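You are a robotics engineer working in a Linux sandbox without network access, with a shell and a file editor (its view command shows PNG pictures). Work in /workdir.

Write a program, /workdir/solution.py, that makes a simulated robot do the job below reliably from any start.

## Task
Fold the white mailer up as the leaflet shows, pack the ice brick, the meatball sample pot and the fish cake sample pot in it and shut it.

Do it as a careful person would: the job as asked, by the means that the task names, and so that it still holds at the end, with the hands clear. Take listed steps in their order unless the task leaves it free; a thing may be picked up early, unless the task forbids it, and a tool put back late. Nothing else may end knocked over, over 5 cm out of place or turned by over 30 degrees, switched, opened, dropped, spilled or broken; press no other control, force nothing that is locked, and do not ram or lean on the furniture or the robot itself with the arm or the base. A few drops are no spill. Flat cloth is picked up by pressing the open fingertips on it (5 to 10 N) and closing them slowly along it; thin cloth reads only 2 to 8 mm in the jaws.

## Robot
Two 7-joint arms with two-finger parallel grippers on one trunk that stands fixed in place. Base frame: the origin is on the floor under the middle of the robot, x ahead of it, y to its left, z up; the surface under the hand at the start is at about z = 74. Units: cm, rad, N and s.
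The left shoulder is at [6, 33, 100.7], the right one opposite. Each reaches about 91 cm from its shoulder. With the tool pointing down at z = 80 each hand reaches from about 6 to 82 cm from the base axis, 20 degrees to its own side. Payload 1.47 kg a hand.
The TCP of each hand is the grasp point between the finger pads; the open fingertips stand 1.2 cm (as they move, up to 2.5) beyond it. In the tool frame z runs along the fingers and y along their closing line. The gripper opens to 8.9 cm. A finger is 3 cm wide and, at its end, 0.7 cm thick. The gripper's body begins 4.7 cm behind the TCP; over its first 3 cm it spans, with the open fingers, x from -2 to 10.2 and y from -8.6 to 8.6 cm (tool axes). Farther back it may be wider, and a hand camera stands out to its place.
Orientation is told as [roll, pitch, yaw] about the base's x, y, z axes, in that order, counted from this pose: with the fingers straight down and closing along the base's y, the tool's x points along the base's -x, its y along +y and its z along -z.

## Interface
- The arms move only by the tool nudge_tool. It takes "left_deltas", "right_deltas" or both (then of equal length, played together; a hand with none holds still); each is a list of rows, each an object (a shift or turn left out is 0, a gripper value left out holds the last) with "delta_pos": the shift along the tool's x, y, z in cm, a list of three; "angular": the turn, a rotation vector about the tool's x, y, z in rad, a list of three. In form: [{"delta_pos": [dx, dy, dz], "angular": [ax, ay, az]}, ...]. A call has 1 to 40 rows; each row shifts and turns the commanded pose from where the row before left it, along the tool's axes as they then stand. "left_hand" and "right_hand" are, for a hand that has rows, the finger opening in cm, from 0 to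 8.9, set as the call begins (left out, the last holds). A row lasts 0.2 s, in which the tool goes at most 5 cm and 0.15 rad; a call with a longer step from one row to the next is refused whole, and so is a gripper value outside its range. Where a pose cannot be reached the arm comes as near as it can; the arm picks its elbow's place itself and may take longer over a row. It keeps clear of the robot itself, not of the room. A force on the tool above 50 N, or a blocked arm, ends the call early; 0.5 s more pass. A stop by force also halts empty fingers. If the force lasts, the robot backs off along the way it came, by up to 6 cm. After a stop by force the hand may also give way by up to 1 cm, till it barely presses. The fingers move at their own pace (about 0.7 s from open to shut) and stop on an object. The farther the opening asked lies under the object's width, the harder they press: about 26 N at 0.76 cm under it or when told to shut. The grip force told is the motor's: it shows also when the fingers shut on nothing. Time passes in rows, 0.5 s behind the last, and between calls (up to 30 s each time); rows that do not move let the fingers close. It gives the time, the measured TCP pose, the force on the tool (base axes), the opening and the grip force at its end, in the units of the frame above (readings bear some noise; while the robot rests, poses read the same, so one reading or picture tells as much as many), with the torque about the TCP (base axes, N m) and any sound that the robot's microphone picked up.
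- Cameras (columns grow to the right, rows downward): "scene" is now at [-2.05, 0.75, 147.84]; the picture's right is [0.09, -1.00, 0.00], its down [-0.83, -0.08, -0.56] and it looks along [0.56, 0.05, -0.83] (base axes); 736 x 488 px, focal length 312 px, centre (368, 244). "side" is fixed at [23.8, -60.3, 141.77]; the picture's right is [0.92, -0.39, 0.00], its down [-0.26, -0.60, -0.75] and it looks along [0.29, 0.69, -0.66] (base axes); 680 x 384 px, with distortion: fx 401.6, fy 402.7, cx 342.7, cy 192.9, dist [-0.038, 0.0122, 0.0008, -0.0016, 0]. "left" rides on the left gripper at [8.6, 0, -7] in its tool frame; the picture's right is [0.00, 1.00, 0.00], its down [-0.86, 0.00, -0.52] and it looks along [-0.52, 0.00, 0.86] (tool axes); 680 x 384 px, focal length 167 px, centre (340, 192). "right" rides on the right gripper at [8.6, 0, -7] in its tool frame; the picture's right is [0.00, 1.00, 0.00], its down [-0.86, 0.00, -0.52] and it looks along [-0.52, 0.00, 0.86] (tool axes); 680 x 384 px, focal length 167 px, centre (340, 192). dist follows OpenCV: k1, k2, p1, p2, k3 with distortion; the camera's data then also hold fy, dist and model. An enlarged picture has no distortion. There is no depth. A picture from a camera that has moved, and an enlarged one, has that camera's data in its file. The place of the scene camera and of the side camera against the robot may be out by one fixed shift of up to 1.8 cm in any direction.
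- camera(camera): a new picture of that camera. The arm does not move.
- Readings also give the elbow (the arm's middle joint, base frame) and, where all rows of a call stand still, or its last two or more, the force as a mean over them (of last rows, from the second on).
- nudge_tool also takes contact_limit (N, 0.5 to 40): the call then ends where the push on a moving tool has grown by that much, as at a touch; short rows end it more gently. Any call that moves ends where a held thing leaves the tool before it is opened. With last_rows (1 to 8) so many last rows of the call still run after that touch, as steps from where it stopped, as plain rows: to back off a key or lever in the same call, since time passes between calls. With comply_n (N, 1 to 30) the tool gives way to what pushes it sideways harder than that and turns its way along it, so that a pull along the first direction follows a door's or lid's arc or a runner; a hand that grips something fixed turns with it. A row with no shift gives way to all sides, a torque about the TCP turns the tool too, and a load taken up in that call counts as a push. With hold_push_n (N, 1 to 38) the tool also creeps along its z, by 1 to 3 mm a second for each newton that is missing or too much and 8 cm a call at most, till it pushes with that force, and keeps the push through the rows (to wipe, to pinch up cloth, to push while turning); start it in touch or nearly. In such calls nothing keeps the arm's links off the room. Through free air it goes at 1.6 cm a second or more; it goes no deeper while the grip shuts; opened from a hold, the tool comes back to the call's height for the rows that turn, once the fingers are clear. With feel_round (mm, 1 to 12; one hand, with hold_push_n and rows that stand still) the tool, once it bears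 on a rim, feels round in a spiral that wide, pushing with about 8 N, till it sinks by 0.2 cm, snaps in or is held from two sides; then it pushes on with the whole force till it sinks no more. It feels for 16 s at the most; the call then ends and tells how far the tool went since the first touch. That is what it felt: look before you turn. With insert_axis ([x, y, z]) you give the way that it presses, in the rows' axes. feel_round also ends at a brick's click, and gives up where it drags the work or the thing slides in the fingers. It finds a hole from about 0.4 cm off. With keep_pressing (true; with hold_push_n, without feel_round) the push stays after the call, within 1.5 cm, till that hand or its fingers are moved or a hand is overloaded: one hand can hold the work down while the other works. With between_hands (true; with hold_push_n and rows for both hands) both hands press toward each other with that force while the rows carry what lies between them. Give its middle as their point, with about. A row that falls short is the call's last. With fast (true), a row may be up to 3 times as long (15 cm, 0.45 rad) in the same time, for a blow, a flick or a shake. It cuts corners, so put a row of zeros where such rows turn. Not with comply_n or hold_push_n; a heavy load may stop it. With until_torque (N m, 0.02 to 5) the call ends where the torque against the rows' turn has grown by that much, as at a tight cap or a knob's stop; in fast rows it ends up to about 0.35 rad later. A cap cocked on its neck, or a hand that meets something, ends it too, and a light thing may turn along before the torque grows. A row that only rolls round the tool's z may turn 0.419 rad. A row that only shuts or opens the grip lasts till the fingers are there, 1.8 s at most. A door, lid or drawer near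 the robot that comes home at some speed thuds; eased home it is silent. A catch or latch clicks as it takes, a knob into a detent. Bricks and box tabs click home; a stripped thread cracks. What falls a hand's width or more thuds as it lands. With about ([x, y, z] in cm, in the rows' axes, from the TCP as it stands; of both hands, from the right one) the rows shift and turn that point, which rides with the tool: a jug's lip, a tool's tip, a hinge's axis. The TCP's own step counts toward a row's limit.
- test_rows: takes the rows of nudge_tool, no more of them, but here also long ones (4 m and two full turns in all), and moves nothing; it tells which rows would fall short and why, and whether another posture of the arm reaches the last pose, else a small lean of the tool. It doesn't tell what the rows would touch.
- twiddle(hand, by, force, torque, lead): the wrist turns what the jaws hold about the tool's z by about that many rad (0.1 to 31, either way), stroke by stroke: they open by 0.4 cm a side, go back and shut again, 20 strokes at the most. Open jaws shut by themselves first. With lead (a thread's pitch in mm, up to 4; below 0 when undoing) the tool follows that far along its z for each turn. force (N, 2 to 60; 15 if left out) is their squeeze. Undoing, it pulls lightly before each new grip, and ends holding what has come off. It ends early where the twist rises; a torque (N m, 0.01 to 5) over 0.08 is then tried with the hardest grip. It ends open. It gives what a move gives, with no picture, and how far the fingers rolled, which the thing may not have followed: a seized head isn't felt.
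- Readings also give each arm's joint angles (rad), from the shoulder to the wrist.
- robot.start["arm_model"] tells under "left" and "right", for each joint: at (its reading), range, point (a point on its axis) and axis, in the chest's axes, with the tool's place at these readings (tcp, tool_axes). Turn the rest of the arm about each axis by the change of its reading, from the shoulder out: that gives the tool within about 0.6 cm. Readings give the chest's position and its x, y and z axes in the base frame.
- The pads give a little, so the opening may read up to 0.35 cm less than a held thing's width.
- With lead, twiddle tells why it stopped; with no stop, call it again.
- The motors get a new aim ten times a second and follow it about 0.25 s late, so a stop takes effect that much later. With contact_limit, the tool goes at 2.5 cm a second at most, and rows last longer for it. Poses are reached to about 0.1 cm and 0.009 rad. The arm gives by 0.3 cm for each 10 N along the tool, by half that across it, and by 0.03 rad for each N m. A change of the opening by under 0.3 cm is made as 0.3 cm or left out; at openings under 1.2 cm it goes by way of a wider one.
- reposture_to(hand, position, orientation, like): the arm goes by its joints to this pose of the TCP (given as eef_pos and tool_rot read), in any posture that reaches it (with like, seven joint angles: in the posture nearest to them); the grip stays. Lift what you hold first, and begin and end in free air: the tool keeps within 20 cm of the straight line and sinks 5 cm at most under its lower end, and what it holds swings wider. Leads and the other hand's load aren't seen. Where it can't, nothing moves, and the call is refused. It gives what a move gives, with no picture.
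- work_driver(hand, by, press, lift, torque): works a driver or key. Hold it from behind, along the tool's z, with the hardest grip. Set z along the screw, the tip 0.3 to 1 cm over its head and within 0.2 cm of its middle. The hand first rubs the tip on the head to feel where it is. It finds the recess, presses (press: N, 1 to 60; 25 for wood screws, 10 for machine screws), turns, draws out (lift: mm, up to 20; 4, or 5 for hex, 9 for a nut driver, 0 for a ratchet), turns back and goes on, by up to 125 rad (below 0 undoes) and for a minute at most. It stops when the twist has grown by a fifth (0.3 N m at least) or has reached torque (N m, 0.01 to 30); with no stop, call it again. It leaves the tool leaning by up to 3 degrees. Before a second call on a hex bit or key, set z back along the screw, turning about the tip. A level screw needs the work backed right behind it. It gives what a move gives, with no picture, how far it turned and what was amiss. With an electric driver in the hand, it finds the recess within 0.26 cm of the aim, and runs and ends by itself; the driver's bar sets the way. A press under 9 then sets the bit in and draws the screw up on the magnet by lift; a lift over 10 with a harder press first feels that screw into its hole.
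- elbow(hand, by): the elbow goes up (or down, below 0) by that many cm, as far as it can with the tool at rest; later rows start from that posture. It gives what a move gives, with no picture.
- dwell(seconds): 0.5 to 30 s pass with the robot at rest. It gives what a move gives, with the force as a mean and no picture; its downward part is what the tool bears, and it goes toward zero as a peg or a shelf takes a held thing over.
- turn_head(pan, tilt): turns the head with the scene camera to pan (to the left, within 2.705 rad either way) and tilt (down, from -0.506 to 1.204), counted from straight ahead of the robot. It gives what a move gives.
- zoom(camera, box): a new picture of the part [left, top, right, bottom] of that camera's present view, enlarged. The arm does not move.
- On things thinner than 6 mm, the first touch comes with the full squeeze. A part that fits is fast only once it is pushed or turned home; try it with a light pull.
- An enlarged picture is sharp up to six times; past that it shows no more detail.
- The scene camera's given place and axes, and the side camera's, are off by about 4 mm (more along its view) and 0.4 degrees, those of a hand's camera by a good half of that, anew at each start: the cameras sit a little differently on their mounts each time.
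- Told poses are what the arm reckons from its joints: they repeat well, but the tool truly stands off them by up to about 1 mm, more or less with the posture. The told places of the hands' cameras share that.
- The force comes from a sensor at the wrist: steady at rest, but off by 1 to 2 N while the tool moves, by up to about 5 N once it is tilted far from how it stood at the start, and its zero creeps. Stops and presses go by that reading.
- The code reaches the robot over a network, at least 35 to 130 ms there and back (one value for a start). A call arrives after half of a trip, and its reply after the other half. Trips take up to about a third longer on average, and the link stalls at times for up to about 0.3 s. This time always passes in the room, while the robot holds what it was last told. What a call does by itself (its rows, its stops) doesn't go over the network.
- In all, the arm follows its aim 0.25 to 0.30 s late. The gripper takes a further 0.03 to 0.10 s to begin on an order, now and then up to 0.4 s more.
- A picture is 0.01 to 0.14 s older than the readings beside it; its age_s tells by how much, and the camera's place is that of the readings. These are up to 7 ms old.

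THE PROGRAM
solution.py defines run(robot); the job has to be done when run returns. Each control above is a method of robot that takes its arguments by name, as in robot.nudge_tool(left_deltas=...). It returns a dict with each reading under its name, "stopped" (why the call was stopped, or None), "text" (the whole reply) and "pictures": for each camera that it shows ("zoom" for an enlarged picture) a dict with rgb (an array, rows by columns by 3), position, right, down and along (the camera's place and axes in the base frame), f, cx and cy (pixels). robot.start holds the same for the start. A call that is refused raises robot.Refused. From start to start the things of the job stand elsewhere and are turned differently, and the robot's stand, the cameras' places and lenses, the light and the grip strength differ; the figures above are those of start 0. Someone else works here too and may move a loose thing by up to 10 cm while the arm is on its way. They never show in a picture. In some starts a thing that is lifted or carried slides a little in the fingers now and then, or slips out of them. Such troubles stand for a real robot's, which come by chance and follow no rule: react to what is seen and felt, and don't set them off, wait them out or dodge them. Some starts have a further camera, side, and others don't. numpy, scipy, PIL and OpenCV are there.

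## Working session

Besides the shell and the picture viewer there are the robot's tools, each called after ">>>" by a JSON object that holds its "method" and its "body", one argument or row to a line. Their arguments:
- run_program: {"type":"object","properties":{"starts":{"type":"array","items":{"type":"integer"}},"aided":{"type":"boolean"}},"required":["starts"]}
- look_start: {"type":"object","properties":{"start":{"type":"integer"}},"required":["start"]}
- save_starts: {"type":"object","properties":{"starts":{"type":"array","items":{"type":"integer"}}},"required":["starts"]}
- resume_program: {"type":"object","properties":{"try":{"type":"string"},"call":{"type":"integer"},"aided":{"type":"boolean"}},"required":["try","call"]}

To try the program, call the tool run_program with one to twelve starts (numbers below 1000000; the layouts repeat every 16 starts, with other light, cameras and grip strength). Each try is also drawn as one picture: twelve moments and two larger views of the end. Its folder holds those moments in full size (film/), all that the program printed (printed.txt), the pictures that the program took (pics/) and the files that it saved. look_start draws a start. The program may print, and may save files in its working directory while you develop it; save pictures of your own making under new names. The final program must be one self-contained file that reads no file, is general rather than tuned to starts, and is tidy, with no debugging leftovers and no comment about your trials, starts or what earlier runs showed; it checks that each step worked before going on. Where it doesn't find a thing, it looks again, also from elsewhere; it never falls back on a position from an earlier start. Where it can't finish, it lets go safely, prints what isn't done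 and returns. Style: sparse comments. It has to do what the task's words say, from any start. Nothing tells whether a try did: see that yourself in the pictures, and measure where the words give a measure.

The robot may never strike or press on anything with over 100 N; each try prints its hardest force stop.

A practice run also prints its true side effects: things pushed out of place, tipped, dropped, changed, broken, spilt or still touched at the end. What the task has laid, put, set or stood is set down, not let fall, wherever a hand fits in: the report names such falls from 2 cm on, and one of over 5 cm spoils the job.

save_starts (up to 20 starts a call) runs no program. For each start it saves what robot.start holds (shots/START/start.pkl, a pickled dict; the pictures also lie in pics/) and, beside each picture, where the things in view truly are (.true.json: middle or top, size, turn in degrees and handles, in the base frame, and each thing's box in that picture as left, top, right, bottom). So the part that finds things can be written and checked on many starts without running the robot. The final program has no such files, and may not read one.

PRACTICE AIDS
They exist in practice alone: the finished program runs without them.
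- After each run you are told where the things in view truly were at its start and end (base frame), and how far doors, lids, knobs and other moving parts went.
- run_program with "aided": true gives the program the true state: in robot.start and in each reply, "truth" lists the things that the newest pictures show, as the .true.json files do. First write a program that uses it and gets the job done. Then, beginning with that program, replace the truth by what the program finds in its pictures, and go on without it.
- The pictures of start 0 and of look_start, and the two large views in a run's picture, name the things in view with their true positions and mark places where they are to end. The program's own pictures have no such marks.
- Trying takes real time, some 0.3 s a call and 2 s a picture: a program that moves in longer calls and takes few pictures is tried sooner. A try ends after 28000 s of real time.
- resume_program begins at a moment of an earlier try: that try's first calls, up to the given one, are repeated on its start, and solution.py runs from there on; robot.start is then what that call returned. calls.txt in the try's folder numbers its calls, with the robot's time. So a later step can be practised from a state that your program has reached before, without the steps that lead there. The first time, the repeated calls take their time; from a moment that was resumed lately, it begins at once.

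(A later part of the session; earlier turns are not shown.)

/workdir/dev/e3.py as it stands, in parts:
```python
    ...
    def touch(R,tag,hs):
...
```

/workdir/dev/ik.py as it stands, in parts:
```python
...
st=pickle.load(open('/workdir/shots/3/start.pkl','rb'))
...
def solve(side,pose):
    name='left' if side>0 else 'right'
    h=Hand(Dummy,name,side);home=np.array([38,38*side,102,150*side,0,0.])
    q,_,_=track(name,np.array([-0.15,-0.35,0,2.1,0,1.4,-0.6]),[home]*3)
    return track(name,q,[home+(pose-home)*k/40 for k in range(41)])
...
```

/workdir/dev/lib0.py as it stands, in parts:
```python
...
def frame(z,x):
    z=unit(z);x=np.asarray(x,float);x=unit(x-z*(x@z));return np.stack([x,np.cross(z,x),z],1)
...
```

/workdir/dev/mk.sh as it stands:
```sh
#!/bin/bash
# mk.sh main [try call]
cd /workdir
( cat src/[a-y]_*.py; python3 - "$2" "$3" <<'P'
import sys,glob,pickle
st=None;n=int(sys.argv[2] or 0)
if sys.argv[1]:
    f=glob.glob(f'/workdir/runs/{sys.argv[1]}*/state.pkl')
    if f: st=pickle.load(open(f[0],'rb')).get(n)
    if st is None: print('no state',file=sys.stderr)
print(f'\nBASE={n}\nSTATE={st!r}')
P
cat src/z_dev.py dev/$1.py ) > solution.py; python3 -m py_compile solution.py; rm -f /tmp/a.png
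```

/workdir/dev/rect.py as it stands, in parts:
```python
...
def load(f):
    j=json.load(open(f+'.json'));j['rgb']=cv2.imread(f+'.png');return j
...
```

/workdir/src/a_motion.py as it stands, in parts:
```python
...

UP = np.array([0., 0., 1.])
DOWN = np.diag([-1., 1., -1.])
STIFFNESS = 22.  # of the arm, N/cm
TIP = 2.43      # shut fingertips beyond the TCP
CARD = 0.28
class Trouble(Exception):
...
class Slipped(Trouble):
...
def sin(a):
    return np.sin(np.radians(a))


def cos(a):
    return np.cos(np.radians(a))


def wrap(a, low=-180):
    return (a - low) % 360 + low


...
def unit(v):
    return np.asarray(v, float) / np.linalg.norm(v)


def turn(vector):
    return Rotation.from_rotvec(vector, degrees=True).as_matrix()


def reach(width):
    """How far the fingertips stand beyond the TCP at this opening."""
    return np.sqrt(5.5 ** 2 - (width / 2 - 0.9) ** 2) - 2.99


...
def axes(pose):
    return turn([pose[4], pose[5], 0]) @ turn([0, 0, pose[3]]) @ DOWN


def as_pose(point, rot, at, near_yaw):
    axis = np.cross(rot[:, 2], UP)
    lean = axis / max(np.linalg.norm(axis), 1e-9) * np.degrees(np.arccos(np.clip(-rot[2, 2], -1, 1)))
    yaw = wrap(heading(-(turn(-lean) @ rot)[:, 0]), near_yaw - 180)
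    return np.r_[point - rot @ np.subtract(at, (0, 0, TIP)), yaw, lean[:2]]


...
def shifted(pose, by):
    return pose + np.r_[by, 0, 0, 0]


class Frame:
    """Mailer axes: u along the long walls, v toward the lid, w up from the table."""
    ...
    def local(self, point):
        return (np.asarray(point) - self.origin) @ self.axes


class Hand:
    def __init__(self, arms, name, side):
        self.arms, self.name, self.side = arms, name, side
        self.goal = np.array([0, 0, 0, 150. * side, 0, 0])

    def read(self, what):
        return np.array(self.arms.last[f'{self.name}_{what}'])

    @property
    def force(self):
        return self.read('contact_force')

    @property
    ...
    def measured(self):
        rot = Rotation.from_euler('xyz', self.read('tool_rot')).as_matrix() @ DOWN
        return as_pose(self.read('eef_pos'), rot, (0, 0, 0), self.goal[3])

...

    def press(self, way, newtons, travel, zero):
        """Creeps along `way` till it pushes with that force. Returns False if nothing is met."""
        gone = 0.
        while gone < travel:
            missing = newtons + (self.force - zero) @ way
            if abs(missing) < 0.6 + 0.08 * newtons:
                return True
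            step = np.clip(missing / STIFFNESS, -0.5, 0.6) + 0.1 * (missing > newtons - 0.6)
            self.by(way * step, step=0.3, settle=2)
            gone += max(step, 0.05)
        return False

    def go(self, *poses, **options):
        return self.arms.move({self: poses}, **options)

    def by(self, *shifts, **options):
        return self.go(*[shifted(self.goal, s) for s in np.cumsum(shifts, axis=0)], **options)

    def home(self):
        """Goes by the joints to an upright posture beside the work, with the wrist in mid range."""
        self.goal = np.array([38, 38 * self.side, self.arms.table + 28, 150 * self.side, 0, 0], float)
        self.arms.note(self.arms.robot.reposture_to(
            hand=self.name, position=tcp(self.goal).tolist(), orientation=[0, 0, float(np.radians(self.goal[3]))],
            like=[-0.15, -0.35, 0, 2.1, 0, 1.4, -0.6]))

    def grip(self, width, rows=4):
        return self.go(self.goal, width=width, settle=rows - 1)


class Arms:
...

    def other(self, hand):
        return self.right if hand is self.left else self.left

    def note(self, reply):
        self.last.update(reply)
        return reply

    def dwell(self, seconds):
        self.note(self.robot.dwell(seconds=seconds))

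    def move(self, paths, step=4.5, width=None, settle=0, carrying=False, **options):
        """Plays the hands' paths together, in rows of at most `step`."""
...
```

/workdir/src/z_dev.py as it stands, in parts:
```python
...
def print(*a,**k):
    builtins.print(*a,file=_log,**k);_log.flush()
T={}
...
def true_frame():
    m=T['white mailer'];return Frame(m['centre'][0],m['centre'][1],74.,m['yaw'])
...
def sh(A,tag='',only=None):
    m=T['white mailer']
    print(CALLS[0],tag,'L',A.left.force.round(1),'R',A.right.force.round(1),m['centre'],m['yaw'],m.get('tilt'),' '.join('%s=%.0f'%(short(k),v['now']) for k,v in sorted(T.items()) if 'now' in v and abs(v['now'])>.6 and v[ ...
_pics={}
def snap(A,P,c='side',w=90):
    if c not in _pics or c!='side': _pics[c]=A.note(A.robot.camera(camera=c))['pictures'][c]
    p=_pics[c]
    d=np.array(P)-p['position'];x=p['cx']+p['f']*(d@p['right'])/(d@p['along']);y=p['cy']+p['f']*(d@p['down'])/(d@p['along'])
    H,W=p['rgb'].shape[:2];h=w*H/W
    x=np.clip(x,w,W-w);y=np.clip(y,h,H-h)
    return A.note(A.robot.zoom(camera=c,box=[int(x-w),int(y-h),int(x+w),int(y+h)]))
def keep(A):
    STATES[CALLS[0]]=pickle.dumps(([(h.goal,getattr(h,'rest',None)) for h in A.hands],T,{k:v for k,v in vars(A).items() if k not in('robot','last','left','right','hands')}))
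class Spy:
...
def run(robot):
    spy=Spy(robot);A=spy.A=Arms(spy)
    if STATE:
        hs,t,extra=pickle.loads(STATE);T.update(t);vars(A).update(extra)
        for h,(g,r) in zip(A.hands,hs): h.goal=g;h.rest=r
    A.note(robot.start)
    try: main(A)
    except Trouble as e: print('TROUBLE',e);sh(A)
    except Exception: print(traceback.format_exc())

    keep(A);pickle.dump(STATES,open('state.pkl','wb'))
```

```bash
cd /workdir; cat dev/ik.py; python3 - <<'E'
import json,glob
for s in range(16):
    f=glob.glob(f'/workdir/shots/{s}/pics/*scene.true.json')[0]
    j=json.load(open(f));j=j if isinstance(j,list) else j.get('things',j)
    d={t['name']:t for t in j}
    print(s,[(k.split()[0],d[k].get('centre'),d[k].get('yaw')) for k in d if k in('white mailer','ice brick','meatball sample pot','fish cake sample pot')])
E
```

```text
import pickle,numpy as np,sys
from scipy.spatial.transform import Rotation as Ro
exec(open('/workdir/src/a_motion.py').read())
np.set_printoptions(precision=2,suppress=True,linewidth=200)
st=pickle.load(open('/workdir/shots/3/start.pkl','rb'))
def fk(name,q):
    m=st['arm_model'][name];R=np.eye(3);t=np.zeros(3);P=[];W=[]
    for a,p,w,qq in zip(m['at'],m['point'],m['axis'],q):
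        p=R@np.array(p)+t;w=R@np.array(w);P.append(p);W.append(w)
        r=Ro.from_rotvec(w*(qq-a)).as_matrix();R=r@R;t=r@(t-p)+p
    x=R@np.array(m['tcp'])+t;ax=R@np.array(m['tool_axes']).T
    J=np.array([np.r_[np.cross(w,x-p),w*20] for p,w in zip(P,W)]).T
    o=np.array([0,0,100.7])
    return x+o,ax,J,np.array(P)+o
def track(name,q,poses):
    lim=np.array(st['arm_model'][name]['range'])
    for p in poses:
        for it in range(6):
            x,ax,J,P=fk(name,q)
            e=np.r_[tcp(p)-x,Ro.from_matrix(axes(p)@ax.T).as_rotvec()*20]
            q=q+J.T@np.linalg.solve(J@J.T+.1*np.eye(6),e)
    return q,np.linalg.norm(e),P
class Dummy:
    table=74
def solve(side,pose):
    name='left' if side>0 else 'right'
    h=Hand(Dummy,name,side);home=np.array([38,38*side,102,150*side,0,0.])
    q,_,_=track(name,np.array([-0.15,-0.35,0,2.1,0,1.4,-0.6]),[home]*3)
    return track(name,q,[home+(pose-home)*k/40 for k in range(41)])
if __name__=='__main__':
    for side in (1,-1):
      h=Hand(Dummy,'',side)
      for xc in (42,58):
        for cam in (-1,1):
            for y,lean in ((0,(0,0,0)),(12,(0,50,0)),(6,(0,50,0)),(9,(20*cam,0,0)),(0,(35*cam,0,0))):
                q,e,P=solve(side,h.pose(np.array([xc,y*side,76.]),(cam,0,0),np.array(lean)*[1,side,1]))
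                print(side,xc,'cam',cam,y,lean,q,round(e,2),'elbow',P[3])
0 [('white', [52.0, 7.2, 74.1], 99.0), ('ice', [47.2, -28.3, 75.0], 64.0), ('meatball', [39.6, 48.1, 75.1], -134.0), ('fish', [42.9, 34.1, 75.1], 141.0)]
1 [('white', [64.6, 7.7, 74.1], 136.0), ('ice', [64.8, -22.5, 75.0], 145.0), ('meatball', [61.4, 36.9, 75.1], 132.0), ('fish', [57.6, 28.7, 75.1], 109.0)]
2 [('white', [58.2, 0.5, 74.1], -33.0), ('ice', [46.6, -21.0, 75.0], -139.0), ('meatball', [57.6, 32.4, 75.1], 135.0), ('fish', [39.6, 27.7, 75.1], -141.0)]
3 [('white', [38.8, -4.6, 74.1], -67.0), ('ice', [39.5, -27.9, 75.0], -95.0), ('meatball', [60.1, 22.6, 75.1], -88.0), ('fish', [47.7, 18.6, 75.1], -61.0)]
4 [('white', [61.9, -8.2, 74.1], 18.0), ('ice', [64.0, -40.8, 75.0], -60.0), ('meatball', [71.8, 21.1, 75.1], -156.0), ('fish', [54.9, 36.0, 75.1], -102.0)]
5 [('white', [43.1, 8.5, 74.1], -108.0), ('ice', [53.6, -20.0, 75.0], -176.0), ('meatball', [46.5, 38.8, 75.1], 41.0), ('fish', [62.6, 31.2, 75.1], -63.0)]
6 [('white', [51.9, 0.0, 74.1], 31.0), ('ice', [56.1, -29.4, 75.0], -104.0), ('meatball', [57.2, 32.9, 75.1], 94.0), ('fish', [60.9, 25.2, 75.1], 167.0)]
7 [('white', [55.6, 3.2, 74.1], -132.0), ('ice', [56.5, -18.6, 75.0], 49.0), ('meatball', [38.1, 22.9, 75.1], -151.0), ('fish', [46.5, 21.5, 75.1], -110.0)]
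8 [('white', [51.5, 2.0, 74.1], 57.0), ('ice', [62.5, -19.9, 75.0], -37.0), ('meatball', [67.2, 25.5, 75.1], 176.0), ('fish', [41.1, 28.1, 75.1], 156.0)]
9 [('white', [45.7, -10.3, 74.1], 106.0), ('ice', [35.5, -33.3, 75.0], 116.0), ('meatball', [50.5, 14.8, 75.1], -77.0), ('fish', [35.1, 17.3, 75.1], -105.0)]
10 [('white', [40.2, -2.8, 74.1], -133.0), ('ice', [35.4, -23.4, 75.0], -9.0), ('meatball', [44.2, 28.1, 75.1], 123.0), ('fish', [36.1, 31.9, 75.1], 161.0)]
11 [('white', [47.3, 11.0, 74.1], 169.0), ('ice', [43.9, -25.9, 75.0], 10.0), ('meatball', [41.8, 29.3, 75.1], -6.0), ('fish', [37.8, 40.1, 75.1], -57.0)]
12 [('white', [44.2, 3.7, 74.1], -1.0), ('ice', [48.2, -25.8, 75.0], -89.0), ('meatball', [48.3, 36.9, 75.1], -32.0), ('fish', [33.8, 36.5, 75.1], 129.0)]
13 [('white', [57.7, -10.3, 74.1], -21.0), ('ice', [58.3, -39.4, 75.0], 16.0), ('meatball', [46.0, 18.8, 75.1], -147.0), ('fish', [55.9, 20.4, 75.1], -178.0)]
14 [('white', [41.3, 1.4, 74.1], -90.0), ('ice', [39.3, -34.6, 75.0], 115.0), ('meatball', [49.0, 31.0, 75.1], 112.0), ('fish', [29.4, 22.3, 75.1], -35.0)]
15 [('white', [60.1, 4.2, 74.1], 62.0), ('ice', [55.9, -28.0, 75.0], -68.0), ('meatball', [60.4, 32.4, 75.1], 102.0), ('fish', [39.5, 31.6, 75.1], 82.0)]
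```

```bash
cd /workdir; cat > /tmp/t.py <<'E'
import sys;sys.path.insert(0,'/workdir/dev')
from ik import *
print(np.array(st['arm_model']['left']['range']).T)
for side in (1,-1):
  for xc in (44,55):
    for x,y,z,psi,lean in ((xc-5,5,91.5,90,90),(xc-3,5,88,220,90),(xc-3,5,89,10,90),(xc+4.5,5,82,85,90),(xc+4.5,5,82,85,80),(xc-6,12,85,90,90)):
        q,e,P=solve(side,np.array([x,y*side,z,psi*side,-lean*side,0.]))
        print(side,xc,x,y,z,psi,lean,q,round(e,2),'elbow',P[3],'wrist',P[5])
E
python3 /tmp/t.py
```

```text
[[-3.05 -2.02 -3.05 -0.05 -3.05 -1.66 -3.05]
 [ 3.05  2.06  3.05  3.16  3.05  3.11  3.05]]
1 44 39 5 91.5 90 90 [ 0.41  0.23 -0.39  2.58  1.63  1.64 -2.79] 0.0 elbow [ 17.34  30.2  128.08] wrist [36.38 32.11 98.63]
1 44 41 5 88 220 90 [ 0.07  0.38 -0.04  2.48  1.6   1.58 -0.59] 0.0 elbow [ 21.72  32.15 125.96] wrist [38.84 32.11 95.3 ]
1 44 41 5 89 10 90 [ 0.54  0.4  -0.52  2.49  1.68  1.74 -4.22] 0.0 elbow [ 20.63  27.27 125.98] wrist [38.61 32.11 96.21]
1 44 48.5 5 82 85 90 [ 0.13  0.7  -0.12  2.15  1.63  1.63 -2.93] 0.0 elbow [ 28.8   30.57 119.68] wrist [46.26 32.11 89.26]
1 44 48.5 5 82 85 80 [ 0.18  0.57 -0.13  2.21  1.6   1.44 -2.85] 0.0 elbow [ 25.88  29.99 122.65] wrist [45.68 30.48 93.65]
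1 44 38 12 85 90 90 [ 0.21  0.49 -0.4   2.5   1.46  1.78 -2.99] 0.0 elbow [ 24.1   31.21 124.26] wrist [36.83 39.11 92.5 ]
1 55 50 5 91.5 90 90 [ 0.19  0.46 -0.18  2.2   1.63  1.63 -2.65] 0.0 elbow [ 23.43  30.64 124.71] wrist [46.41 32.11 98.19]
1 55 52 5 88 220 90 [-0.02  0.59  0.04  2.1   1.58  1.54 -0.42] 0.0 elbow [ 26.62  33.16 122.16] wrist [48.65 32.11 94.83]
1 55 52 5 89 10 90 [ 0.24  0.57 -0.24  2.11  1.66  1.67 -4.06] 0.0 elbow [ 25.94  29.49 122.52] wrist [48.51 32.11 95.75]
1 55 59.5 5 82 85 90 [-0.01  0.9   0.03  1.73  1.57  1.55 -2.72] 0.0 elbow [ 32.27  32.99 114.69] wrist [55.78 32.11 88.62]
1 55 59.5 5 82 85 80 [ 0.03  0.79  0.03  1.79  1.5   1.38 -2.65] 0.0 elbow [ 30.44  32.22 117.67] wrist [55.35 30.6  92.97]
1 55 49 12 85 90 90 [ 0.03  0.64 -0.2   2.15  1.49  1.72 -2.79] 0.0 elbow [ 27.57  33.31 121.21] wrist [46.4  39.11 92.13]
-1 44 39 5 91.5 90 90 [ 0.41  0.23 -0.39  2.58  1.63  1.64 -2.79] 0.0 elbow [ 17.35 -30.19 128.08] wrist [ 36.38 -32.1   98.63]
-1 44 41 5 88 220 90 [ 0.07  0.38 -0.04  2.47  1.6   1.58 -0.59] 0.0 elbow [ 21.73 -32.14 125.96] wrist [ 38.85 -32.1   95.3 ]
-1 44 41 5 89 10 90 [ 0.54  0.4  -0.52  2.49  1.68  1.74 -4.22] 0.0 elbow [ 20.64 -27.27 125.98] wrist [ 38.62 -32.1   96.21]
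-1 44 48.5 5 82 85 90 [ 0.13  0.7  -0.12  2.15  1.63  1.63 -2.93] 0.0 elbow [ 28.8  -30.57 119.68] wrist [ 46.26 -32.1   89.26]
-1 44 48.5 5 82 85 80 [ 0.18  0.57 -0.13  2.21  1.6   1.44 -2.85] 0.0 elbow [ 25.88 -29.98 122.65] wrist [ 45.68 -30.47  93.65]
-1 44 38 12 85 90 90 [ 0.21  0.49 -0.4   2.5   1.46  1.78 -2.99] 0.0 elbow [ 24.1  -31.2  124.26] wrist [ 36.83 -39.1   92.51]
-1 55 50 5 91.5 90 90 [ 0.19  0.46 -0.18  2.2   1.63  1.63 -2.65] 0.0 elbow [ 23.44 -30.63 124.71] wrist [ 46.41 -32.1   98.2 ]
-1 55 52 5 88 220 90 [-0.02  0.59  0.04  2.1   1.58  1.54 -0.42] 0.0 elbow [ 26.63 -33.16 122.16] wrist [ 48.66 -32.1   94.84]
-1 55 52 5 89 10 90 [ 0.24  0.57 -0.24  2.11  1.66  1.67 -4.06] 0.0 elbow [ 25.94 -29.48 122.52] wrist [ 48.51 -32.1   95.75]
-1 55 59.5 5 82 85 90 [-0.01  0.9   0.03  1.73  1.57  1.54 -2.72] 0.0 elbow [ 32.27 -32.99 114.69] wrist [ 55.78 -32.1   88.63]
-1 55 59.5 5 82 85 80 [ 0.03  0.79  0.03  1.79  1.5   1.38 -2.65] 0.0 elbow [ 30.44 -32.21 117.67] wrist [ 55.35 -30.59  92.97]
-1 55 49 12 85 90 90 [ 0.03  0.64 -0.2   2.15  1.49  1.72 -2.79] 0.0 elbow [ 27.58 -33.3  121.21] wrist [ 46.4  -39.1   92.14]
```

```bash
cd /workdir; cat > src/c_fold.py <<'E'


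def bear_down(hand, newtons):
    """Presses straight down from the hand's pose of first touch."""
    # The arm gives outward under load, so the push is aimed toward the shoulder.
    way = -UP - 0.47 * unit((hand.rest[:3] - hand.shoulder) * [1, 1, 0])
    hand.go(hand.rest, shifted(hand.rest, way * newtons / STIFFNESS), step=0.6, settle=2)
    for _ in range(5):
        load = hand.load
        if abs(load[2] - newtons) < 3 and np.hypot(*load[:2]) < 2.5:
            return
        hand.by(way * np.clip((newtons - load[2]) / 17, -0.8, 0.8) + load * [1, 1, 0] / STIFFNESS, step=0.6, settle=2)
    if load[2] < newtons / 2:
        raise Trouble('the mailer was not felt under the fingers')


def hold_down(hand, point, camera, lean=(0, 0, 0), newtons=28):
    """Presses the shut fingertips on the card at `point`."""
    hand.rest = hand.pose(point + UP * (0.1 + 0.5 * sin(np.linalg.norm(lean))), camera, lean)
    hand.go(shifted(hand.rest, UP), step=2, settle=2)
    hand.tare()
    bear_down(hand, newtons)


def let_go(hand):
    hand.go(hand.rest, shifted(hand.rest, UP * 1.5), step=0.7)


def pinch_front(hand, box, s):
    """Takes the front wall between the fingers, which stands it upright, and bears down on it."""
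    hand.rest = hand.pose(box(s * 5.5, -5.15, 1.2), box.u * s)
    hand.go(hand.pose(box(s * 14, -8, 16), box.u * s), shifted(hand.rest, UP * 8 - box.v), width=5)
    hand.go(shifted(hand.rest, -box.v * 0.6), step=2.5)
    hand.go(hand.rest, width=2.5, step=0.3)
    hand.grip(0)
    hand.tare()
    bear_down(hand, 15)


def release_front(hand, box, s):
    hand.go(hand.rest, step=0.5)
    hand.grip(4.5)
    hand.by(-box.v * 0.5, UP * 8)
    hand.go(hand.pose(box(s * 22, -6, 20), -box.v))


def tilted(pose, pivot, vector):
    rot = turn(vector)
    return as_pose(pivot + rot @ (pose[:3] - pivot), rot @ axes(pose), (0, 0, TIP), pose[3])


def sweep(pose, start, end):
    return [pose(a) for a in np.linspace(start, end, int(abs(end - start) / 10) + 2)]


def between(a, b, part):
    return Frame(*(a.origin + (b.origin - a.origin) * part), a.yaw + wrap(b.yaw - a.yaw) * part)


def drag_blank(arms, box, goal):
    """Slides the flat blank under a fingertip of each hand."""
    across = turn([0, 0, -box.yaw - wrap(goal.yaw - box.yaw) / 2]) @ [0, 1, 0]

    def pose(hand, frame, height):
        out = frame.axes @ across * hand.side
        return hand.pose(frame(0, 3, CARD + height) + out * 9.5, np.cross(out, UP) * hand.side, out * 12 - AHEAD * 8)

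    arms.move({hand: [pose(hand, box, 12), pose(hand, box, 1.2)] for hand in arms.hands}, width=0, settle=2)
    sunk = {}
    for hand in arms.hands:
        hand.tare()
        hand.by(UP * -0.7, step=0.4)
        if not hand.press(-UP, 6, 1.5):
            raise Trouble('the blank was not felt')
        sunk[hand] = hand.goal - pose(hand, box, 0)
    sh(arms, 'pressed')
    frames = [between(box, goal, k) for k in np.linspace(0, 1, 10)]
    arms.move({hand: [pose(hand, frame, 0) + sunk[hand] for frame in frames] for hand in arms.hands}, step=1.2, settle=1)
    sh(arms, 'dragged')
    arms.move({hand: [pose(hand, goal, 1), pose(hand, goal, 12)] for hand in arms.hands}, step=2.5)


SPREAD = 5.0


def get_under(hand, hinge, out, length, top, side):
    """Gets a fingertip under a flat flap whose free edge lies `length` from `hinge` along `out`.
    One finger lifts the edge by friction, then the other slides in below it."""
    lifter = (-1.5, side * (SPREAD / 2 + 0.4), reach(SPREAD))
    roll = -side * 20

    def pose(radius, height, skew, lean, roll):
        face = turn([0, 0, side * skew]) @ out
        point = hinge + out * np.sqrt(radius ** 2 - height ** 2) + UP * height + np.cross(out, UP) * lifter[1]
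        return hand.pose(point, face, face * lean, lifter, roll)

    hand.go(pose(length + 1.5, 4, -4, 0, 0), width=SPREAD)
    hand.go(pose(length + 0.8, 0.6, -4, 0, 0), step=2, settle=2)
    hand.tare()
    hand.by(UP * -0.6, step=0.3)
    if not hand.press(-UP, 4, 1):
        raise Trouble('the table was not felt')
    hand.by(UP * (hand.measured()[2] + 0.07 - hand.goal[2]), -out * 0.5, step=0.3, settle=2)
    if not hand.press(-out, 4.5, 2):
        raise Trouble('the edge of the tuck flap was not felt')
    offset = hand.goal - pose(length, 0, -4, 0, 0)
    sh(hand.arms, 'edge %s %s' % (offset[:3], hand.measured()[:3] - hand.goal[:3]))
    steps = [(0, 0.1, -5, 0, 0), (0.02, 0.25, -6, 0, roll / 4), (0.05, 0.5, -8, 0, roll / 2), (0.08, 0.75, -10, 0, roll * 0.75),
             (0.1, 1, -10, 0, roll), (0.05, 1, 6, 0, roll), (0.05, 1, 6, 30, roll)]
    hand.go(*[pose(length - less, part * top, *rest) + offset for less, part, *rest in steps], step=0.7)
    sh(hand.arms, 'walk')


def pusher(hand, hinge, out, width, side):
    """Poses that put the corner of one fingertip on the outside of a flap standing at an angle."""
    face = turn([0, 0, side * 6]) @ out
    finger = -side * (width / 2 + 0.4)

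    def pose(angle, radius=4.6):
        point = hinge + UP * CARD / 2 + (out * cos(angle) + UP * sin(angle)) * radius \
            + (out * sin(angle) - UP * cos(angle)) * CARD / 2 + np.cross(out, UP) * finger
        lean = min(35, 170 - angle, 20 * point[2] - 20 * hinge[2] - 10)
        return hand.pose(point, face, face * lean, (-1.5, finger, reach(width)))
    return pose


def fold_back_wall(arms, box, overfold):
    """Lifts the lid by its far edge and overfolds the back wall, so that it stays up."""
    m = np.sign(box.v[1])
    hand, holder = arms.on(m), arms.on(-m)
    v, away = box.v, box.u * m
    arms.move({hand: [hand.pose(box(0, 27, 12), v)], holder: [holder.pose(box(0, -6, 12), away, -v * 50)]}, width=0)
    hold_down(holder, box(0, -3, CARD), away, -v * 50)
    get_under(hand, box(0, 5.15), v, 19.85, 4, m)
    arc = pusher(hand, box(0, 5.15), v, SPREAD, m)
    hand.go(arc(11, 18.3), arc(30, 18.3), arc(45, 18.1), arc(60, 17.5), arc(75, 12), arc(82, 7), *sweep(arc, 88, 132), step=0.9)
    sh(arms, '132')
    hand.go(*sweep(arc, 132, 58), step=1.5)
    let_go(holder)
    hold_down(holder, box(0, -8, CARD), away, -v * 50)
    hand.go(*sweep(arc, 58, overfold), step=0.9)
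    sh(arms, 'over')
    arms.dwell(10)
    sh(arms, 'dwelt')
    hand.go(*sweep(arc, overfold, 75), step=1.2)
    let_go(holder)
    arms.move({hand: [shifted(hand.goal, v * 6 + UP * 4), hand.pose(box(0, 16, 27), away)],
               holder: [shifted(holder.goal, -v * 8 + UP * 4), holder.pose(box(-3.5 * m, -17, 8), -v, -v * 25)]})
    sh(arms, 'free')


def fold_front_wall(arms, box, back, overfold):
    """Tips the mailer back by its lid to get a finger under the front wall, and overfolds that."""
    m = np.sign(box.v[1])
    hand, holder = arms.on(-m), arms.on(m)
    v, away = box.v, box.u * m

    def top(angle, radius=17.3):
        return holder.pose(box(0, 5.15 + radius * cos(angle), radius * sin(angle)), away, v * (90 - angle))

    holder.go(top(back, 25), top(back), width=7, step=2.5)
    holder.grip(0)
    holder.go(*[top(a) for a in np.linspace(back, 59, 5)], step=1.2)
    sh(arms, 'tip')
    arc = pusher(hand, box(-3.5 * m, -5.15), -v, 0, m)
    hand.go(shifted(arc(25), -v * 4), arc(25), step=2)
    holder.grip(6)
    holder.go(top(65, 23), holder.pose(box(5.5 * m, -1, 24), away), step=3)
    holder.go(holder.pose(box(5.5 * m, -0.3, 8), away), width=0)
    holder.go(holder.pose(box(5.5 * m, 0.6, 2), away), step=2)
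    hold_down(holder, box(5.5 * m, 0.8, CARD), away)
    sh(arms, 'hold')
    hand.go(*sweep(arc, 25, overfold), step=0.9)
    sh(arms, 'over')
    arms.dwell(10)
    sh(arms, 'dwelt')
    hand.go(*sweep(arc, overfold, 75), step=1.2)
    let_go(holder)
    arms.move({holder: [holder.pose(box(5.5 * m, -1, 10), away), holder.pose(box(5.5 * m, -1, 26), away)],
               hand: [shifted(hand.goal, -v * 8 + UP * 6)]})
    sh(arms, 'free')
    holder.home()


def carry_by_front(hand, box, goal):
    """Slides the mailer to `goal` by its front wall."""
    def grasp(frame, lift=0):
        return hand.pose(frame(0, -5.4, 2 + lift), -frame.u * hand.side, -frame.v * 7)

    hand.go(grasp(box, 8), width=5)
    hand.go(grasp(box), step=2)
    hand.grip(0)
    hand.go(*[grasp(between(box, goal, k)) for k in np.linspace(0, 1, 10)], step=1.5)
    hand.grip(4)
    hand.by(UP * 8)
    hand.home()


def fold_ear(hand, box, s, t, wall):
    """Pushes an ear round its upright crease, low down, with the wrist out to the side."""
    out, back = box.u * s, box.v * t
    root = box(s * 9, t * (5.15 + 1.1 * cos(wall)), 1.2)

    def pose(angle, off=0.):
        along = out * cos(angle) - back * sin(angle)
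        normal = out * sin(angle) + back * cos(angle)
        corner = np.interp(angle, (85, 95), (-1.5, 1.5))
        point = root + along * np.interp(angle, (85, 95), (3.7, 2.9)) + normal * (CARD / 2 + off) - back * corner
        return hand.pose(point + out * 0.26 - UP * 0.3, -box.v, out * 50)

    hand.go(shifted(pose(0, 2.2), out * 4 + UP * 2), pose(0, 2.2), step=3, width=0)
    hand.go(*sweep(pose, 0, 85), *sweep(pose, 95, 141), step=0.9)
    sh(hand.arms, 'ear')
    hand.arms.dwell(8)
    hand.go(*sweep(pose, 141, 95), shifted(pose(95), out * 3), shifted(pose(95), out * 8 + UP * 2), step=1.2)
    sh(hand.arms, 'rel')


def erect_back(hand, box, s):
    """Pushes the top of the lid forward, which stands the back wall up."""
    def pose(angle, radius=18.):
        return hand.pose(box(s * 5, 5.75 + radius * cos(angle), radius * sin(angle)), box.u * s, box.u * s * 30)

    hand.go(hand.pose(box(s * 20, 6, 25), box.u * s, box.u * s * 30), pose(64, 25), width=0)
    hand.go(*sweep(pose, 64, 93), pose(84), pose(84, 24), step=2)
    hand.go(hand.pose(box(s * 22, 0, 22), -box.v))
    sh(hand.arms, 'erect')


def raiser(hand, box, s):
    """Poses of the hand whose inner finger lifts a side flap from below."""
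    def pose(angle, width=0):
        point = box(s * (9.33 + 9.5 * cos(angle) + sin(angle) * CARD / 2), ROLL_AT, 9.5 * sin(angle))
        lean = np.interp(angle, (45, 90), (50, 0))
        return hand.pose(point, -box.v, box.u * s * lean, (0, s * (width / 2 + 0.4), reach(width)))
    return pose


ROLL_AT = -0.8


def raise_side(hand, holder, box, s, far):
    """The holder tilts the mailer about its other side, so that a finger gets under this side's flap."""
    out, raising = box.u * s, raiser(hand, box, s)
    hand.go(shifted(raising(7), out * 5 + UP * 6), width=0)
    holder.go(holder.rest, tilted(holder.rest, box(-s * far, 0), -box.v * s * np.degrees(3 / (20.4 + far))), step=0.7)
    sh(hand.arms, 'tilt')
    hand.go(shifted(raising(7), out * 3), raising(7), step=1.5)
    holder.go(holder.rest, step=0.5, settle=2)
    bear_down(holder, 15)
    sh(hand.arms, 'down')
    hand.go(*sweep(raising, 7, 90), *sweep(raising, 90, 35), step=1.3)
    hand.by(out * 4, out * 2 + UP * 12)
    sh(hand.arms, 'raised')


def roll_side(hand, box, s):
    """Rolls a raised side flap over the ears and presses its tab into the slot. Tells whether it clicked."""
    out, raising = box.u * s, raiser(hand, box, s)

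    def rolling(angle, width):
        pivot, radius = (9.33, 4.2) if angle <= 90 else (8.65, np.interp(angle, (90, 110, 140, 160), (3.5, 3.5, 4.2, 4.55)))
        u = pivot - radius * sin(angle) + cos(angle) * CARD / 2 + np.interp(angle, (70, 110), (0.4, 0))
        w = 5.45 + radius * cos(angle) + sin(angle) * CARD / 2
        return hand.pose(box(s * (u + width / 2), ROLL_AT, w), -box.v, at=(0, 0, reach(width)))

    hand.go(shifted(raising(28), out * 5 + UP * 8), shifted(raising(28), out * 4), width=0)
    hand.go(*sweep(raising, 28, 55), step=1.3)
    hand.grip(5)
    hand.go(*[raising(a, 5) for a in (70, 80, 88)], rolling(0, 5), step=1.2)
    sh(hand.arms, 'r0')
    hand.go(*[rolling(a, 5) for a in range(15, 126, 14)], step=0.8)
    sh(hand.arms, 'r113')
    for angle, width in ((128, 4.8), (140, 4.2), (152, 3.4), (164, 2.5), (174, 1.7)):
        hand.go(rolling(angle, width + 0.5), step=0.7)
        hand.go(rolling(angle, width), width=width, step=0.7, settle=1)
        sh(hand.arms, f'r{angle} {hand.width}', ('BW', 'RIW', 'RWT', 'LIW', 'LWT'))
    hand.go(hand.pose(box(s * 8.85, ROLL_AT, 0.8), -box.v), step=0.5)
    hand.grip(0)
    sh(hand.arms, f'pinch {hand.width}')
    hand.grip(3)
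    hand.by(UP * 7)
    hand.go(hand.pose(box(s * 8.9, ROLL_AT, 6.6), -box.v), width=0, step=0.4, settle=2)
    hand.tare()
    hand.by(UP * -0.8, step=0.4)
    hand.press(-UP, 10, 1)
    sh(hand.arms, 'press')
    hand.by(UP * 3, out * 8 + UP * 8)
    sh(hand.arms, 'free')
E
python3 - <<'E'
s=open('/workdir/src/a_motion.py').read()
s=s.replace("""UP = np.array([0., 0., 1.])
""","""UP = np.array([0., 0., 1.])
AHEAD = np.array([1., 0., 0.])
""")
s=s.replace("""        self.goal = np.array([0, 0, 0, 150. * side, 0, 0])
""","""        self.shoulder = np.array([6, 33 * side, 100.7])
        self.goal = self.rest = np.array([0, 0, 0, 150. * side, 0, 0])
        self.zero = np.zeros(3)
""")
s=s.replace("""    def force(self):
        return self.read('contact_force')
""","""    def load(self):
        return self.read('contact_force') - self.zero

    def tare(self):
        self.zero = self.read('contact_force')
""")
s=s.replace("def press(self, way, newtons, travel, zero):","def press(self, way, newtons, travel):").replace("(self.force - zero) @ way","self.load @ way")
s=s.replace("""    def other(self, hand):
        return self.right if hand is self.left else self.left
""","""    def on(self, side):
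        return self.left if side > 0 else self.right
""")
open('/workdir/src/a_motion.py','w').write(s)
s=open('/workdir/src/z_dev.py').read()
s=s.replace("A.left.force.round(1),'R',A.right.force.round(1)","A.left.read('contact_force').round(1),'R',A.right.read('contact_force').round(1)")
s=s.replace("[(h.goal,getattr(h,'rest',None)) for h in A.hands]","[(h.goal,h.rest,h.zero) for h in A.hands]").replace("for h,(g,r) in zip(A.hands,hs): h.goal=g;h.rest=r","for h,(g,r,z) in zip(A.hands,hs): h.goal=g;h.rest=r;h.zero=z")
open('/workdir/src/z_dev.py','w').write(s)
E
cat > src/d_pack.py <<'E'


def grasp_pose(hand, thing, centre, camera, lean=0, ahead=0):
    """The pose that holds `thing` by the upper half of its sides when it stands at `centre`."""
    point = centre + unit(camera) * ahead + UP * (1.0 + 1.2 * sin(lean))
    return hand.pose(point, camera, unit(camera) * lean, (0, 0, reach(thing.width)))


def take(hand, thing, grasp):
    hand.go(shifted(grasp, UP * 8), width=min(thing.width + 2.6, 8.9))
    hand.go(grasp, step=2)
    hand.grip(thing.width - 0.8, 5)
    if abs(hand.width - thing.width) > 0.5:
        raise Slipped(f'the {thing.name} is not between the fingers')


def set_down(hand, thing, pose):
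    hand.go(shifted(pose, UP * 0.5), step=1.2, settle=2, carrying=True)
    hand.tare()
    hand.by(UP * -0.4, step=0.3, carrying=True)
    hand.press(-UP, 2.5, 1)
    hand.grip(thing.width + 0.7)


class Thing:
    def __init__(self, name, width, length, height):
        self.name, self.width, self.length, self.height = name, width, length, height


BRICK = Thing('ice brick', 5.2, 7.5, 2.0)
MEATBALL = Thing('meatball sample pot', 4.6, 4.6, 2.2)
FISH_CAKE = Thing('fish cake sample pot', 4.6, 4.6, 2.2)
# Where each thing is lowered and where it is then slid to (u, v), the hand's lean, and its grip ahead of the middle.
BERTHS = {BRICK: ((-3.2, 0.4), (-4.1, 0.4), 0, 1.5),
          MEATBALL: ((2.6, 1.5), (1.9, 2.4), 22, 0),
          FISH_CAKE: ((4.1, -2.1), (4.2, -1.5), 0, 0)}


def pack(hand, thing, box, centre, camera):
    lowered, final, lean, ahead = BERTHS[thing]
    grasp = grasp_pose(hand, thing, centre, camera, lean, ahead)
    take(hand, thing, grasp)

    def over(place, height):
        return grasp_pose(hand, thing, box(*place, CARD + height), -box.v, lean, ahead)

    s = hand.side
    hand.go(shifted(grasp, UP * 3.5), over((s * 19, -2), 3.5), over((s * 15, -2), 7), over((lowered[0], -1.5), 7),
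            over(lowered, 5), step=3, carrying=True)
    hand.go(over(lowered, 0.5), step=1.5, carrying=True)
    sh(hand.arms, 'lowered')
    set_down(hand, thing, over(final, 0))
    sh(hand.arms, 'set')
    hand.go(over(final, 3), step=1.5)
    hand.go(over((final[0], -1.5), 9), hand.pose(box(s * 22, -4, 20), -box.v))
E
cat > src/e_shut.py <<'E'


LID_HINGE = (5.15, 5.44)
LID = 9.96


def level_pose(hand, box, point, roll=0):
    """The hand lies level and points in from its own side, the camera up or rolled toward the front."""
    out = box.u * hand.side
    return hand.pose(point, -out * cos(roll) - box.v * sin(roll), out * 90)


def pinch_level(hand, box, point, roll):
    out = box.u * hand.side
    hand.rest = level_pose(hand, box, point, roll)
    hand.go(shifted(hand.rest, out * 14 + UP * 6), shifted(hand.rest, out * 9), width=5)
    hand.go(hand.rest, step=2)
    hand.grip(0)
    hand.go(shifted(hand.rest, UP * -0.4), step=0.4)
    sh(hand.arms, f'pinched {hand.width}')


def release_level(hand, box):
    hand.go(hand.rest, step=0.4)
    hand.grip(2.5)
    hand.by(box.u * hand.side * 10, step=2.5)


def fold_tuck(hand, box, overfold):
    out = box.u * hand.side

    def pose(angle, off=0.):
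        along = UP * cos(angle) - box.v * sin(angle)
        normal = box.v * cos(angle) + UP * sin(angle)
        corner = np.interp(angle, (85, 95), (1.5, -1.5))
        point = box(hand.side * 2, 5.15, 5.44 + LID) + along * np.interp(angle, (85, 95), (3.9, 3.1)) + normal * (CARD / 2 + off)
        return hand.pose(point, -box.v, out * 15, (corner, 0, TIP))

    hand.go(shifted(pose(0, 2), out * 14 + UP * 5), shifted(pose(0, 2), UP * 4), width=0)
    hand.go(pose(0, 2), step=2)
    hand.go(*sweep(pose, 0, 85), *sweep(pose, 95, overfold), step=0.9)
    sh(hand.arms, 'tuck')
    hand.arms.dwell(8)
    hand.go(*sweep(pose, overfold, 95), shifted(pose(95), UP * 5), step=1.2)
    hand.by(out * 18)
    sh(hand.arms, 'rel')


def fold_wing(hand, box, overfold):
    out = box.u * hand.side

    def pose(angle, off=0.):
        along = out * cos(angle) - box.v * sin(angle)
        normal = out * sin(angle) + box.v * cos(angle)
        corner = np.interp(angle, (85, 95), (0.4, -0.4))
        point = box(hand.side * 8.17, 5.15, 11.3) + along * 3.4 + normal * (CARD / 2 + off) + box.v * corner
        return level_pose(hand, box, point)

    hand.go(shifted(pose(0, 2), out * 12 + UP * 6), shifted(pose(0, 2), out * 5), width=0)
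    hand.go(pose(0, 2), step=2)
    hand.go(*sweep(pose, 0, overfold), step=0.9)
    sh(hand.arms, 'wing')
    hand.arms.dwell(8)
    sh(hand.arms, 'dwelt')
    hand.go(*sweep(pose, overfold, 90), shifted(pose(90), out * 9), step=1.2)
    sh(hand.arms, 'rel')


def fold_lid_flaps(arms, box):
    left, right = arms.left, arms.right
    pinch_level(right, box, box(-6.2, 5.15, 11.5), 0)
    fold_tuck(left, box, 130)
    fold_wing(left, box, 148)
    pinch_level(left, box, box(5.2, 5.15 - 2.7 * sin(80), 5.44 + LID + 2.7 * cos(80)), 80)
    release_level(right, box)
    fold_wing(right, box, 148)
    release_level(left, box)
    sh(arms, 'flaps')


def shut_lid(hand, holder, box):
    """One finger brings the lid down while the other tips the tuck flap in behind the front wall."""
    def on_lid(lid, radius, off=CARD / 2):
        return box(0, *LID_HINGE) + (UP * cos(lid) - box.v * sin(lid)) * radius + (box.v * cos(lid) + UP * sin(lid)) * off

    def on_tuck(lid, tuck):
        a = lid + tuck
        return on_lid(lid, LID, 0) + (UP * cos(a) - box.v * sin(a)) * 3 + (box.v * cos(a) + UP * sin(a)) * CARD / 2

    def pose(lid, width, lean=0., off=CARD / 2):
        rear = width / 2 + np.interp(lid - lean, (85, 95), (0, 0.4))
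        return hand.pose(on_lid(lid, 6, off), box.u * hand.side, -box.v * lean, (0, hand.side * rear, reach(width)))

    def straddle(lid, tuck):
        line = on_tuck(lid, tuck) - on_lid(lid, 6)
        return np.linalg.norm(line), -np.degrees(np.arcsin(unit(line)[2]))

    out = box.u * holder.side
    holder.go(holder.pose(box(holder.side * 16, -3, 14), -box.v, out * 35), width=0)
    hold_down(holder, box(holder.side * 9.05, -3, 5.6) - UP * 0.15, -box.v, out * 35, 18)
    sh(hand.arms, 'hold')
    hand.go(shifted(pose(0, 8.9, 0, 1.5), box.u * hand.side * 12 + UP * 9), shifted(pose(0, 8.9, 0, 1.5), UP * 7), width=8.9)
    hand.go(pose(0, 8.9, 0, 1.5), step=2)
    for lid in (15, 25, 35, 45):
        hand.go(pose(lid, 8.9, -10 * lid / 45), step=0.8)
        sh(hand.arms, f'lid {lid}')
    for tuck in (60, 80, 95, 109):
        width, lean = straddle(45, tuck)
        hand.go(pose(45, width, lean), width=width, step=0.5, settle=2)
        sh(hand.arms, f'tuck {tuck} {width:.1f} {lean:.0f}')
    for lid in (52, 58, 63, 68):
        hand.go(pose(lid, *straddle(lid, 109)), step=0.6)
        sh(hand.arms, f'lid {lid}')
    snap(hand.arms, box(0, 0, 6), hand.name, 150)
    for width in (5.5, 7):
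        hand.go(pose(68, width, 10), width=width, step=0.6)
    sh(hand.arms, 'opened')
    for lid in (75, 82, 87, 90, 92):
        hand.go(pose(lid, 7, 0), step=0.5, settle=1)
        sh(hand.arms, f'lid {lid}')
    hand.by(UP * 8)
    sh(hand.arms, 'released')
    hand.arms.dwell(10)
    sh(hand.arms, 'later')
    snap(hand.arms, box(0, 0, 6), hand.name, 150)
E
cat > dev/g1.py <<'E'
def item(t):
    m=T[t.name];return np.array([*m['centre'][:2],74.]),m['yaw']
def cam_for(t):
    c,y=item(t)
    if t is not BRICK: return AHEAD
    d=turn([0,0,y+BRICK_AXIS])@AHEAD
    return d if d[0]>0 else -d
def park(A,t,to):
    c,_=item(t);h=A.on(c[1]);cam=cam_for(t);g=grasp_pose(h,t,c,cam);take(h,t,g);sh(A,f'took {h.width}')
    e=grasp_pose(h,t,np.array([*to,74.]),AHEAD)
    h.go(shifted(g,UP*3.5),shifted(e,UP*3.5),step=3,carrying=True);set_down(h,t,e);h.by(UP*8);h.home();print(item(t))
BRICK_AXIS=90
def walls(A):
    B=true_frame();fold_back_wall(A,B,150)
    B=true_frame();fold_front_wall(A,B,T['back wall']['now'],149)
    B=true_frame();carry_by_front(A.on(-B.v[1]),B,Frame(44,0,74,90));sh(A,'turned')
def sides(A):
    L,R=A.left,A.right
    B=true_frame();u,v=B.u,B.v
    pinch_front(R,B,-1);sh(A,'held')
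    L.go(L.pose(B(20,0,14),-v,u*50));fold_ear(L,B,1,1,80);fold_ear(L,B,1,-1,90);L.go(L.pose(B(22,0,20),-v))
    release_front(R,B,-1);B=true_frame();pinch_front(L,B,1)
    R.go(R.pose(B(-20,0,14),-v,-u*50));fold_ear(R,B,-1,1,80);fold_ear(R,B,-1,-1,90)
    raise_side(R,L,B,-1,20.4);erect_back(R,B,-1);roll_side(R,B,-1)
    release_front(L,B,1);B=true_frame();pinch_front(R,B,-1)
    raise_side(L,R,B,1,9.47);roll_side(L,B,1);release_front(R,B,-1);sh(A,'sides')
def packing(A):
    for t in (BRICK,MEATBALL,FISH_CAKE):
        A.note(A.robot.camera(camera='scene'))
        c,_=item(t);B=true_frame();pack(A.on(c[1]),t,B,c,cam_for(t));sh(A,'packed')
        print([(B.local(T[k.name]['centre']),T[k.name]['yaw']) for k in BERTHS])
def main(A):
    L,R=A.left,A.right
    L.home();R.home()
    print(T['ice brick'])
    park(A,BRICK,(50,-43));park(A,MEATBALL,(58,38));park(A,FISH_CAKE,(36,44))
    drag_blank(A,true_frame(),Frame(44,0,74,0));L.home();R.home();sh(A,'O2')
    walls(A);sides(A);packing(A)
E
python3 - <<'E'
import json,glob
f=glob.glob('/workdir/shots/12/pics/*scene.true.json')[0]
j=json.load(open(f));j=j if isinstance(j,list) else j.get('things',j)
print([t for t in j if t['name']=='ice brick'])
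E
dev/mk.sh g1
```

```text
[{'name': 'ice brick', 'centre': [48.2, -25.8, 75.0], 'size': [5.2, 7.5, 2.0], 'yaw': -89.0, 'tilt': 0, 'foot_top_z': [74.0, 76.0], 'box': [450, 215, 472, 239]}]
```

```bash
cd /workdir; sed -i 's/(0, hand.side \* rear, reach(width))/(0, -hand.side * rear, reach(width))/' src/e_shut.py; dev/mk.sh g1
```

```text
(no output)
```

>>> {"method": "run_program", "body": {
  "starts": [12],
  "aided": true
}}

```text
start 12: the program ran to its end; ended at 232 s after 113 calls; force stops 0; side effects: sample box is still touched; sample box front is still touched; picture: runs/043_start12/film.png
truly, at the start (base frame, cm): white mailer middle [44.2, 3.7, 74.1], turned -1.0 degrees; ice brick middle [48.2, -25.8, 75.0], turned -89.0 degrees; white mailer inside top [44.2, 4.1, 74.3], turned -1.0 degrees; meatball sample pot middle [48.3, 36.9, 75.1], turned -32.0 degrees; fish cake sample pot middle [33.8, 36.5, 75.1], turned 129.0 degrees; white mailer front wall middle [44.1, -4.1, 74.1], turned to 0.0 degrees (shut 90.0, open 0.0); white mailer right front ear middle [55.3, -4.1, 74.1], turned to -0.0 degrees (shut 90.0, open 0.0); white mailer left front ear middle [32.8, -3.8, 74.1], turned to -0.0 degrees (shut 90.0, open 0.0); white mailer right outer wall middle [56.2, 3.5, 74.1], turned to -0.0 degrees (shut 90.0, open 0.0); white mailer tuck flap middle [44.4, 26.4, 74.1], turned to -0.0 degrees (shut 90.0, open 0.0); white mailer right wall top middle [59.1, 3.5, 74.1], turned to -0.0 degrees (shut 90.0, open 0.0); white mailer left outer wall middle [32.2, 3.8, 74.1], turned to -0.0 degrees (shut 90.0, open 0.0); white mailer right lid wing middle [54.5, 19.1, 74.1], turned to 0.0 degrees (shut 90.0, open 0.0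); white mailer back wall middle [44.2, 11.5, 74.1], turned to -0.0 degrees (shut 90.0, open 0.0); white mailer right inner wall middle [62.0, 3.5, 74.1], turned to -0.0 degrees (shut 90.0, open 0.0); white mailer left wall top middle [29.2, 3.9, 74.1], turned to -0.0 degrees (shut 90.0, open 0.0)
truly, at the end (base frame, cm): white mailer middle [44.4, 1.1, 74.3], turned 1.0 degrees; ice brick middle [50.1, -43.1, 75.0], turned -90.0 degrees; white mailer inside top [44.4, 1.5, 74.5], turned 1.0 degrees; meatball sample pot middle [58.0, 37.9, 75.1], turned -31.0 degrees; fish cake sample pot middle [36.2, 44.0, 75.1], turned 129.0 degrees; white mailer left front ear middle [33.3, -6.7, 74.2], turned to 0.1 degrees (shut 90.0, open 0.0); white mailer front wall middle [44.5, -6.7, 74.1], turned to 2.2 degrees (shut 90.0, open 0.0); white mailer left outer wall middle [32.4, 0.9, 74.4], turned to 0.4 degrees (shut 90.0, open 0.0); white mailer right lid wing middle [54.4, 9.2, 84.5], turned to 0.1 degrees (shut 90.0, open 0.0); white mailer left wall top middle [29.4, 0.9, 74.4], turned to -0.0 degrees (shut 90.0, open 0.0); white mailer left back ear middle [33.1, 6.8, 76.9], turned to -0.9 degrees (shut 90.0, open 0.0); white mailer back wall middle [44.3, 7.0, 77.1], turned to 72.2 degrees (shut 90.0, open 0.0); white mailer left inner wall middle [26.5, 0.9, 74.4], turned to -0.0 degrees (shut 90.0, open 0.0); white mailer tuck flap middle [44.3, 11.0, 91.4], turned to 0.2 degrees (shut 90.0, open 0.0); white mailer left lid wing middle [34.2, 8.9, 84.5], turned to 0.1 degrees (shut 90.0, open 0.0); white mailer lid middle [44.3, 9.0, 84.4], turned to -0.1 degrees (shut 90.0, open 0.0)
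truly, parts that move: white mailer front wall turns from 90 (shut) to 0 (open) degrees: 0 at the start, 0 to 2.2 on the way, 2.2 at the end; white mailer right front ear turns from 90 (shut) to 0 (open) degrees: -0 at the start, -0 to 0.1 on the way, 0.1 at the end; white mailer left front ear turns from 90 (shut) to 0 (open) degrees: -0 at the start, -0 to 0.1 on the way, 0.1 at the end; white mailer right outer wall turns from 90 (shut) to 0 (open) degrees: -0 at the start, -0 to 1 on the way, 0.7 at the end; white mailer tuck flap turns from 90 (shut) to 0 (open) degrees: -0 at the start, -0.1 to 3 on the way, 0.2 at the end; white mailer right wall top turns from 90 (shut) to 0 (open) degrees: -0 at the start, -0 to -0 on the way, -0 at the end; white mailer left outer wall turns from 90 (shut) to 0 (open) degrees: -0 at the start, -0 to 1 on the way, 0.4 at the end; white mailer right lid wing turns from 90 (shut) to 0 (open) degrees: 0 at the start, 0 to 0.1 on the way, 0.1 at the end
```

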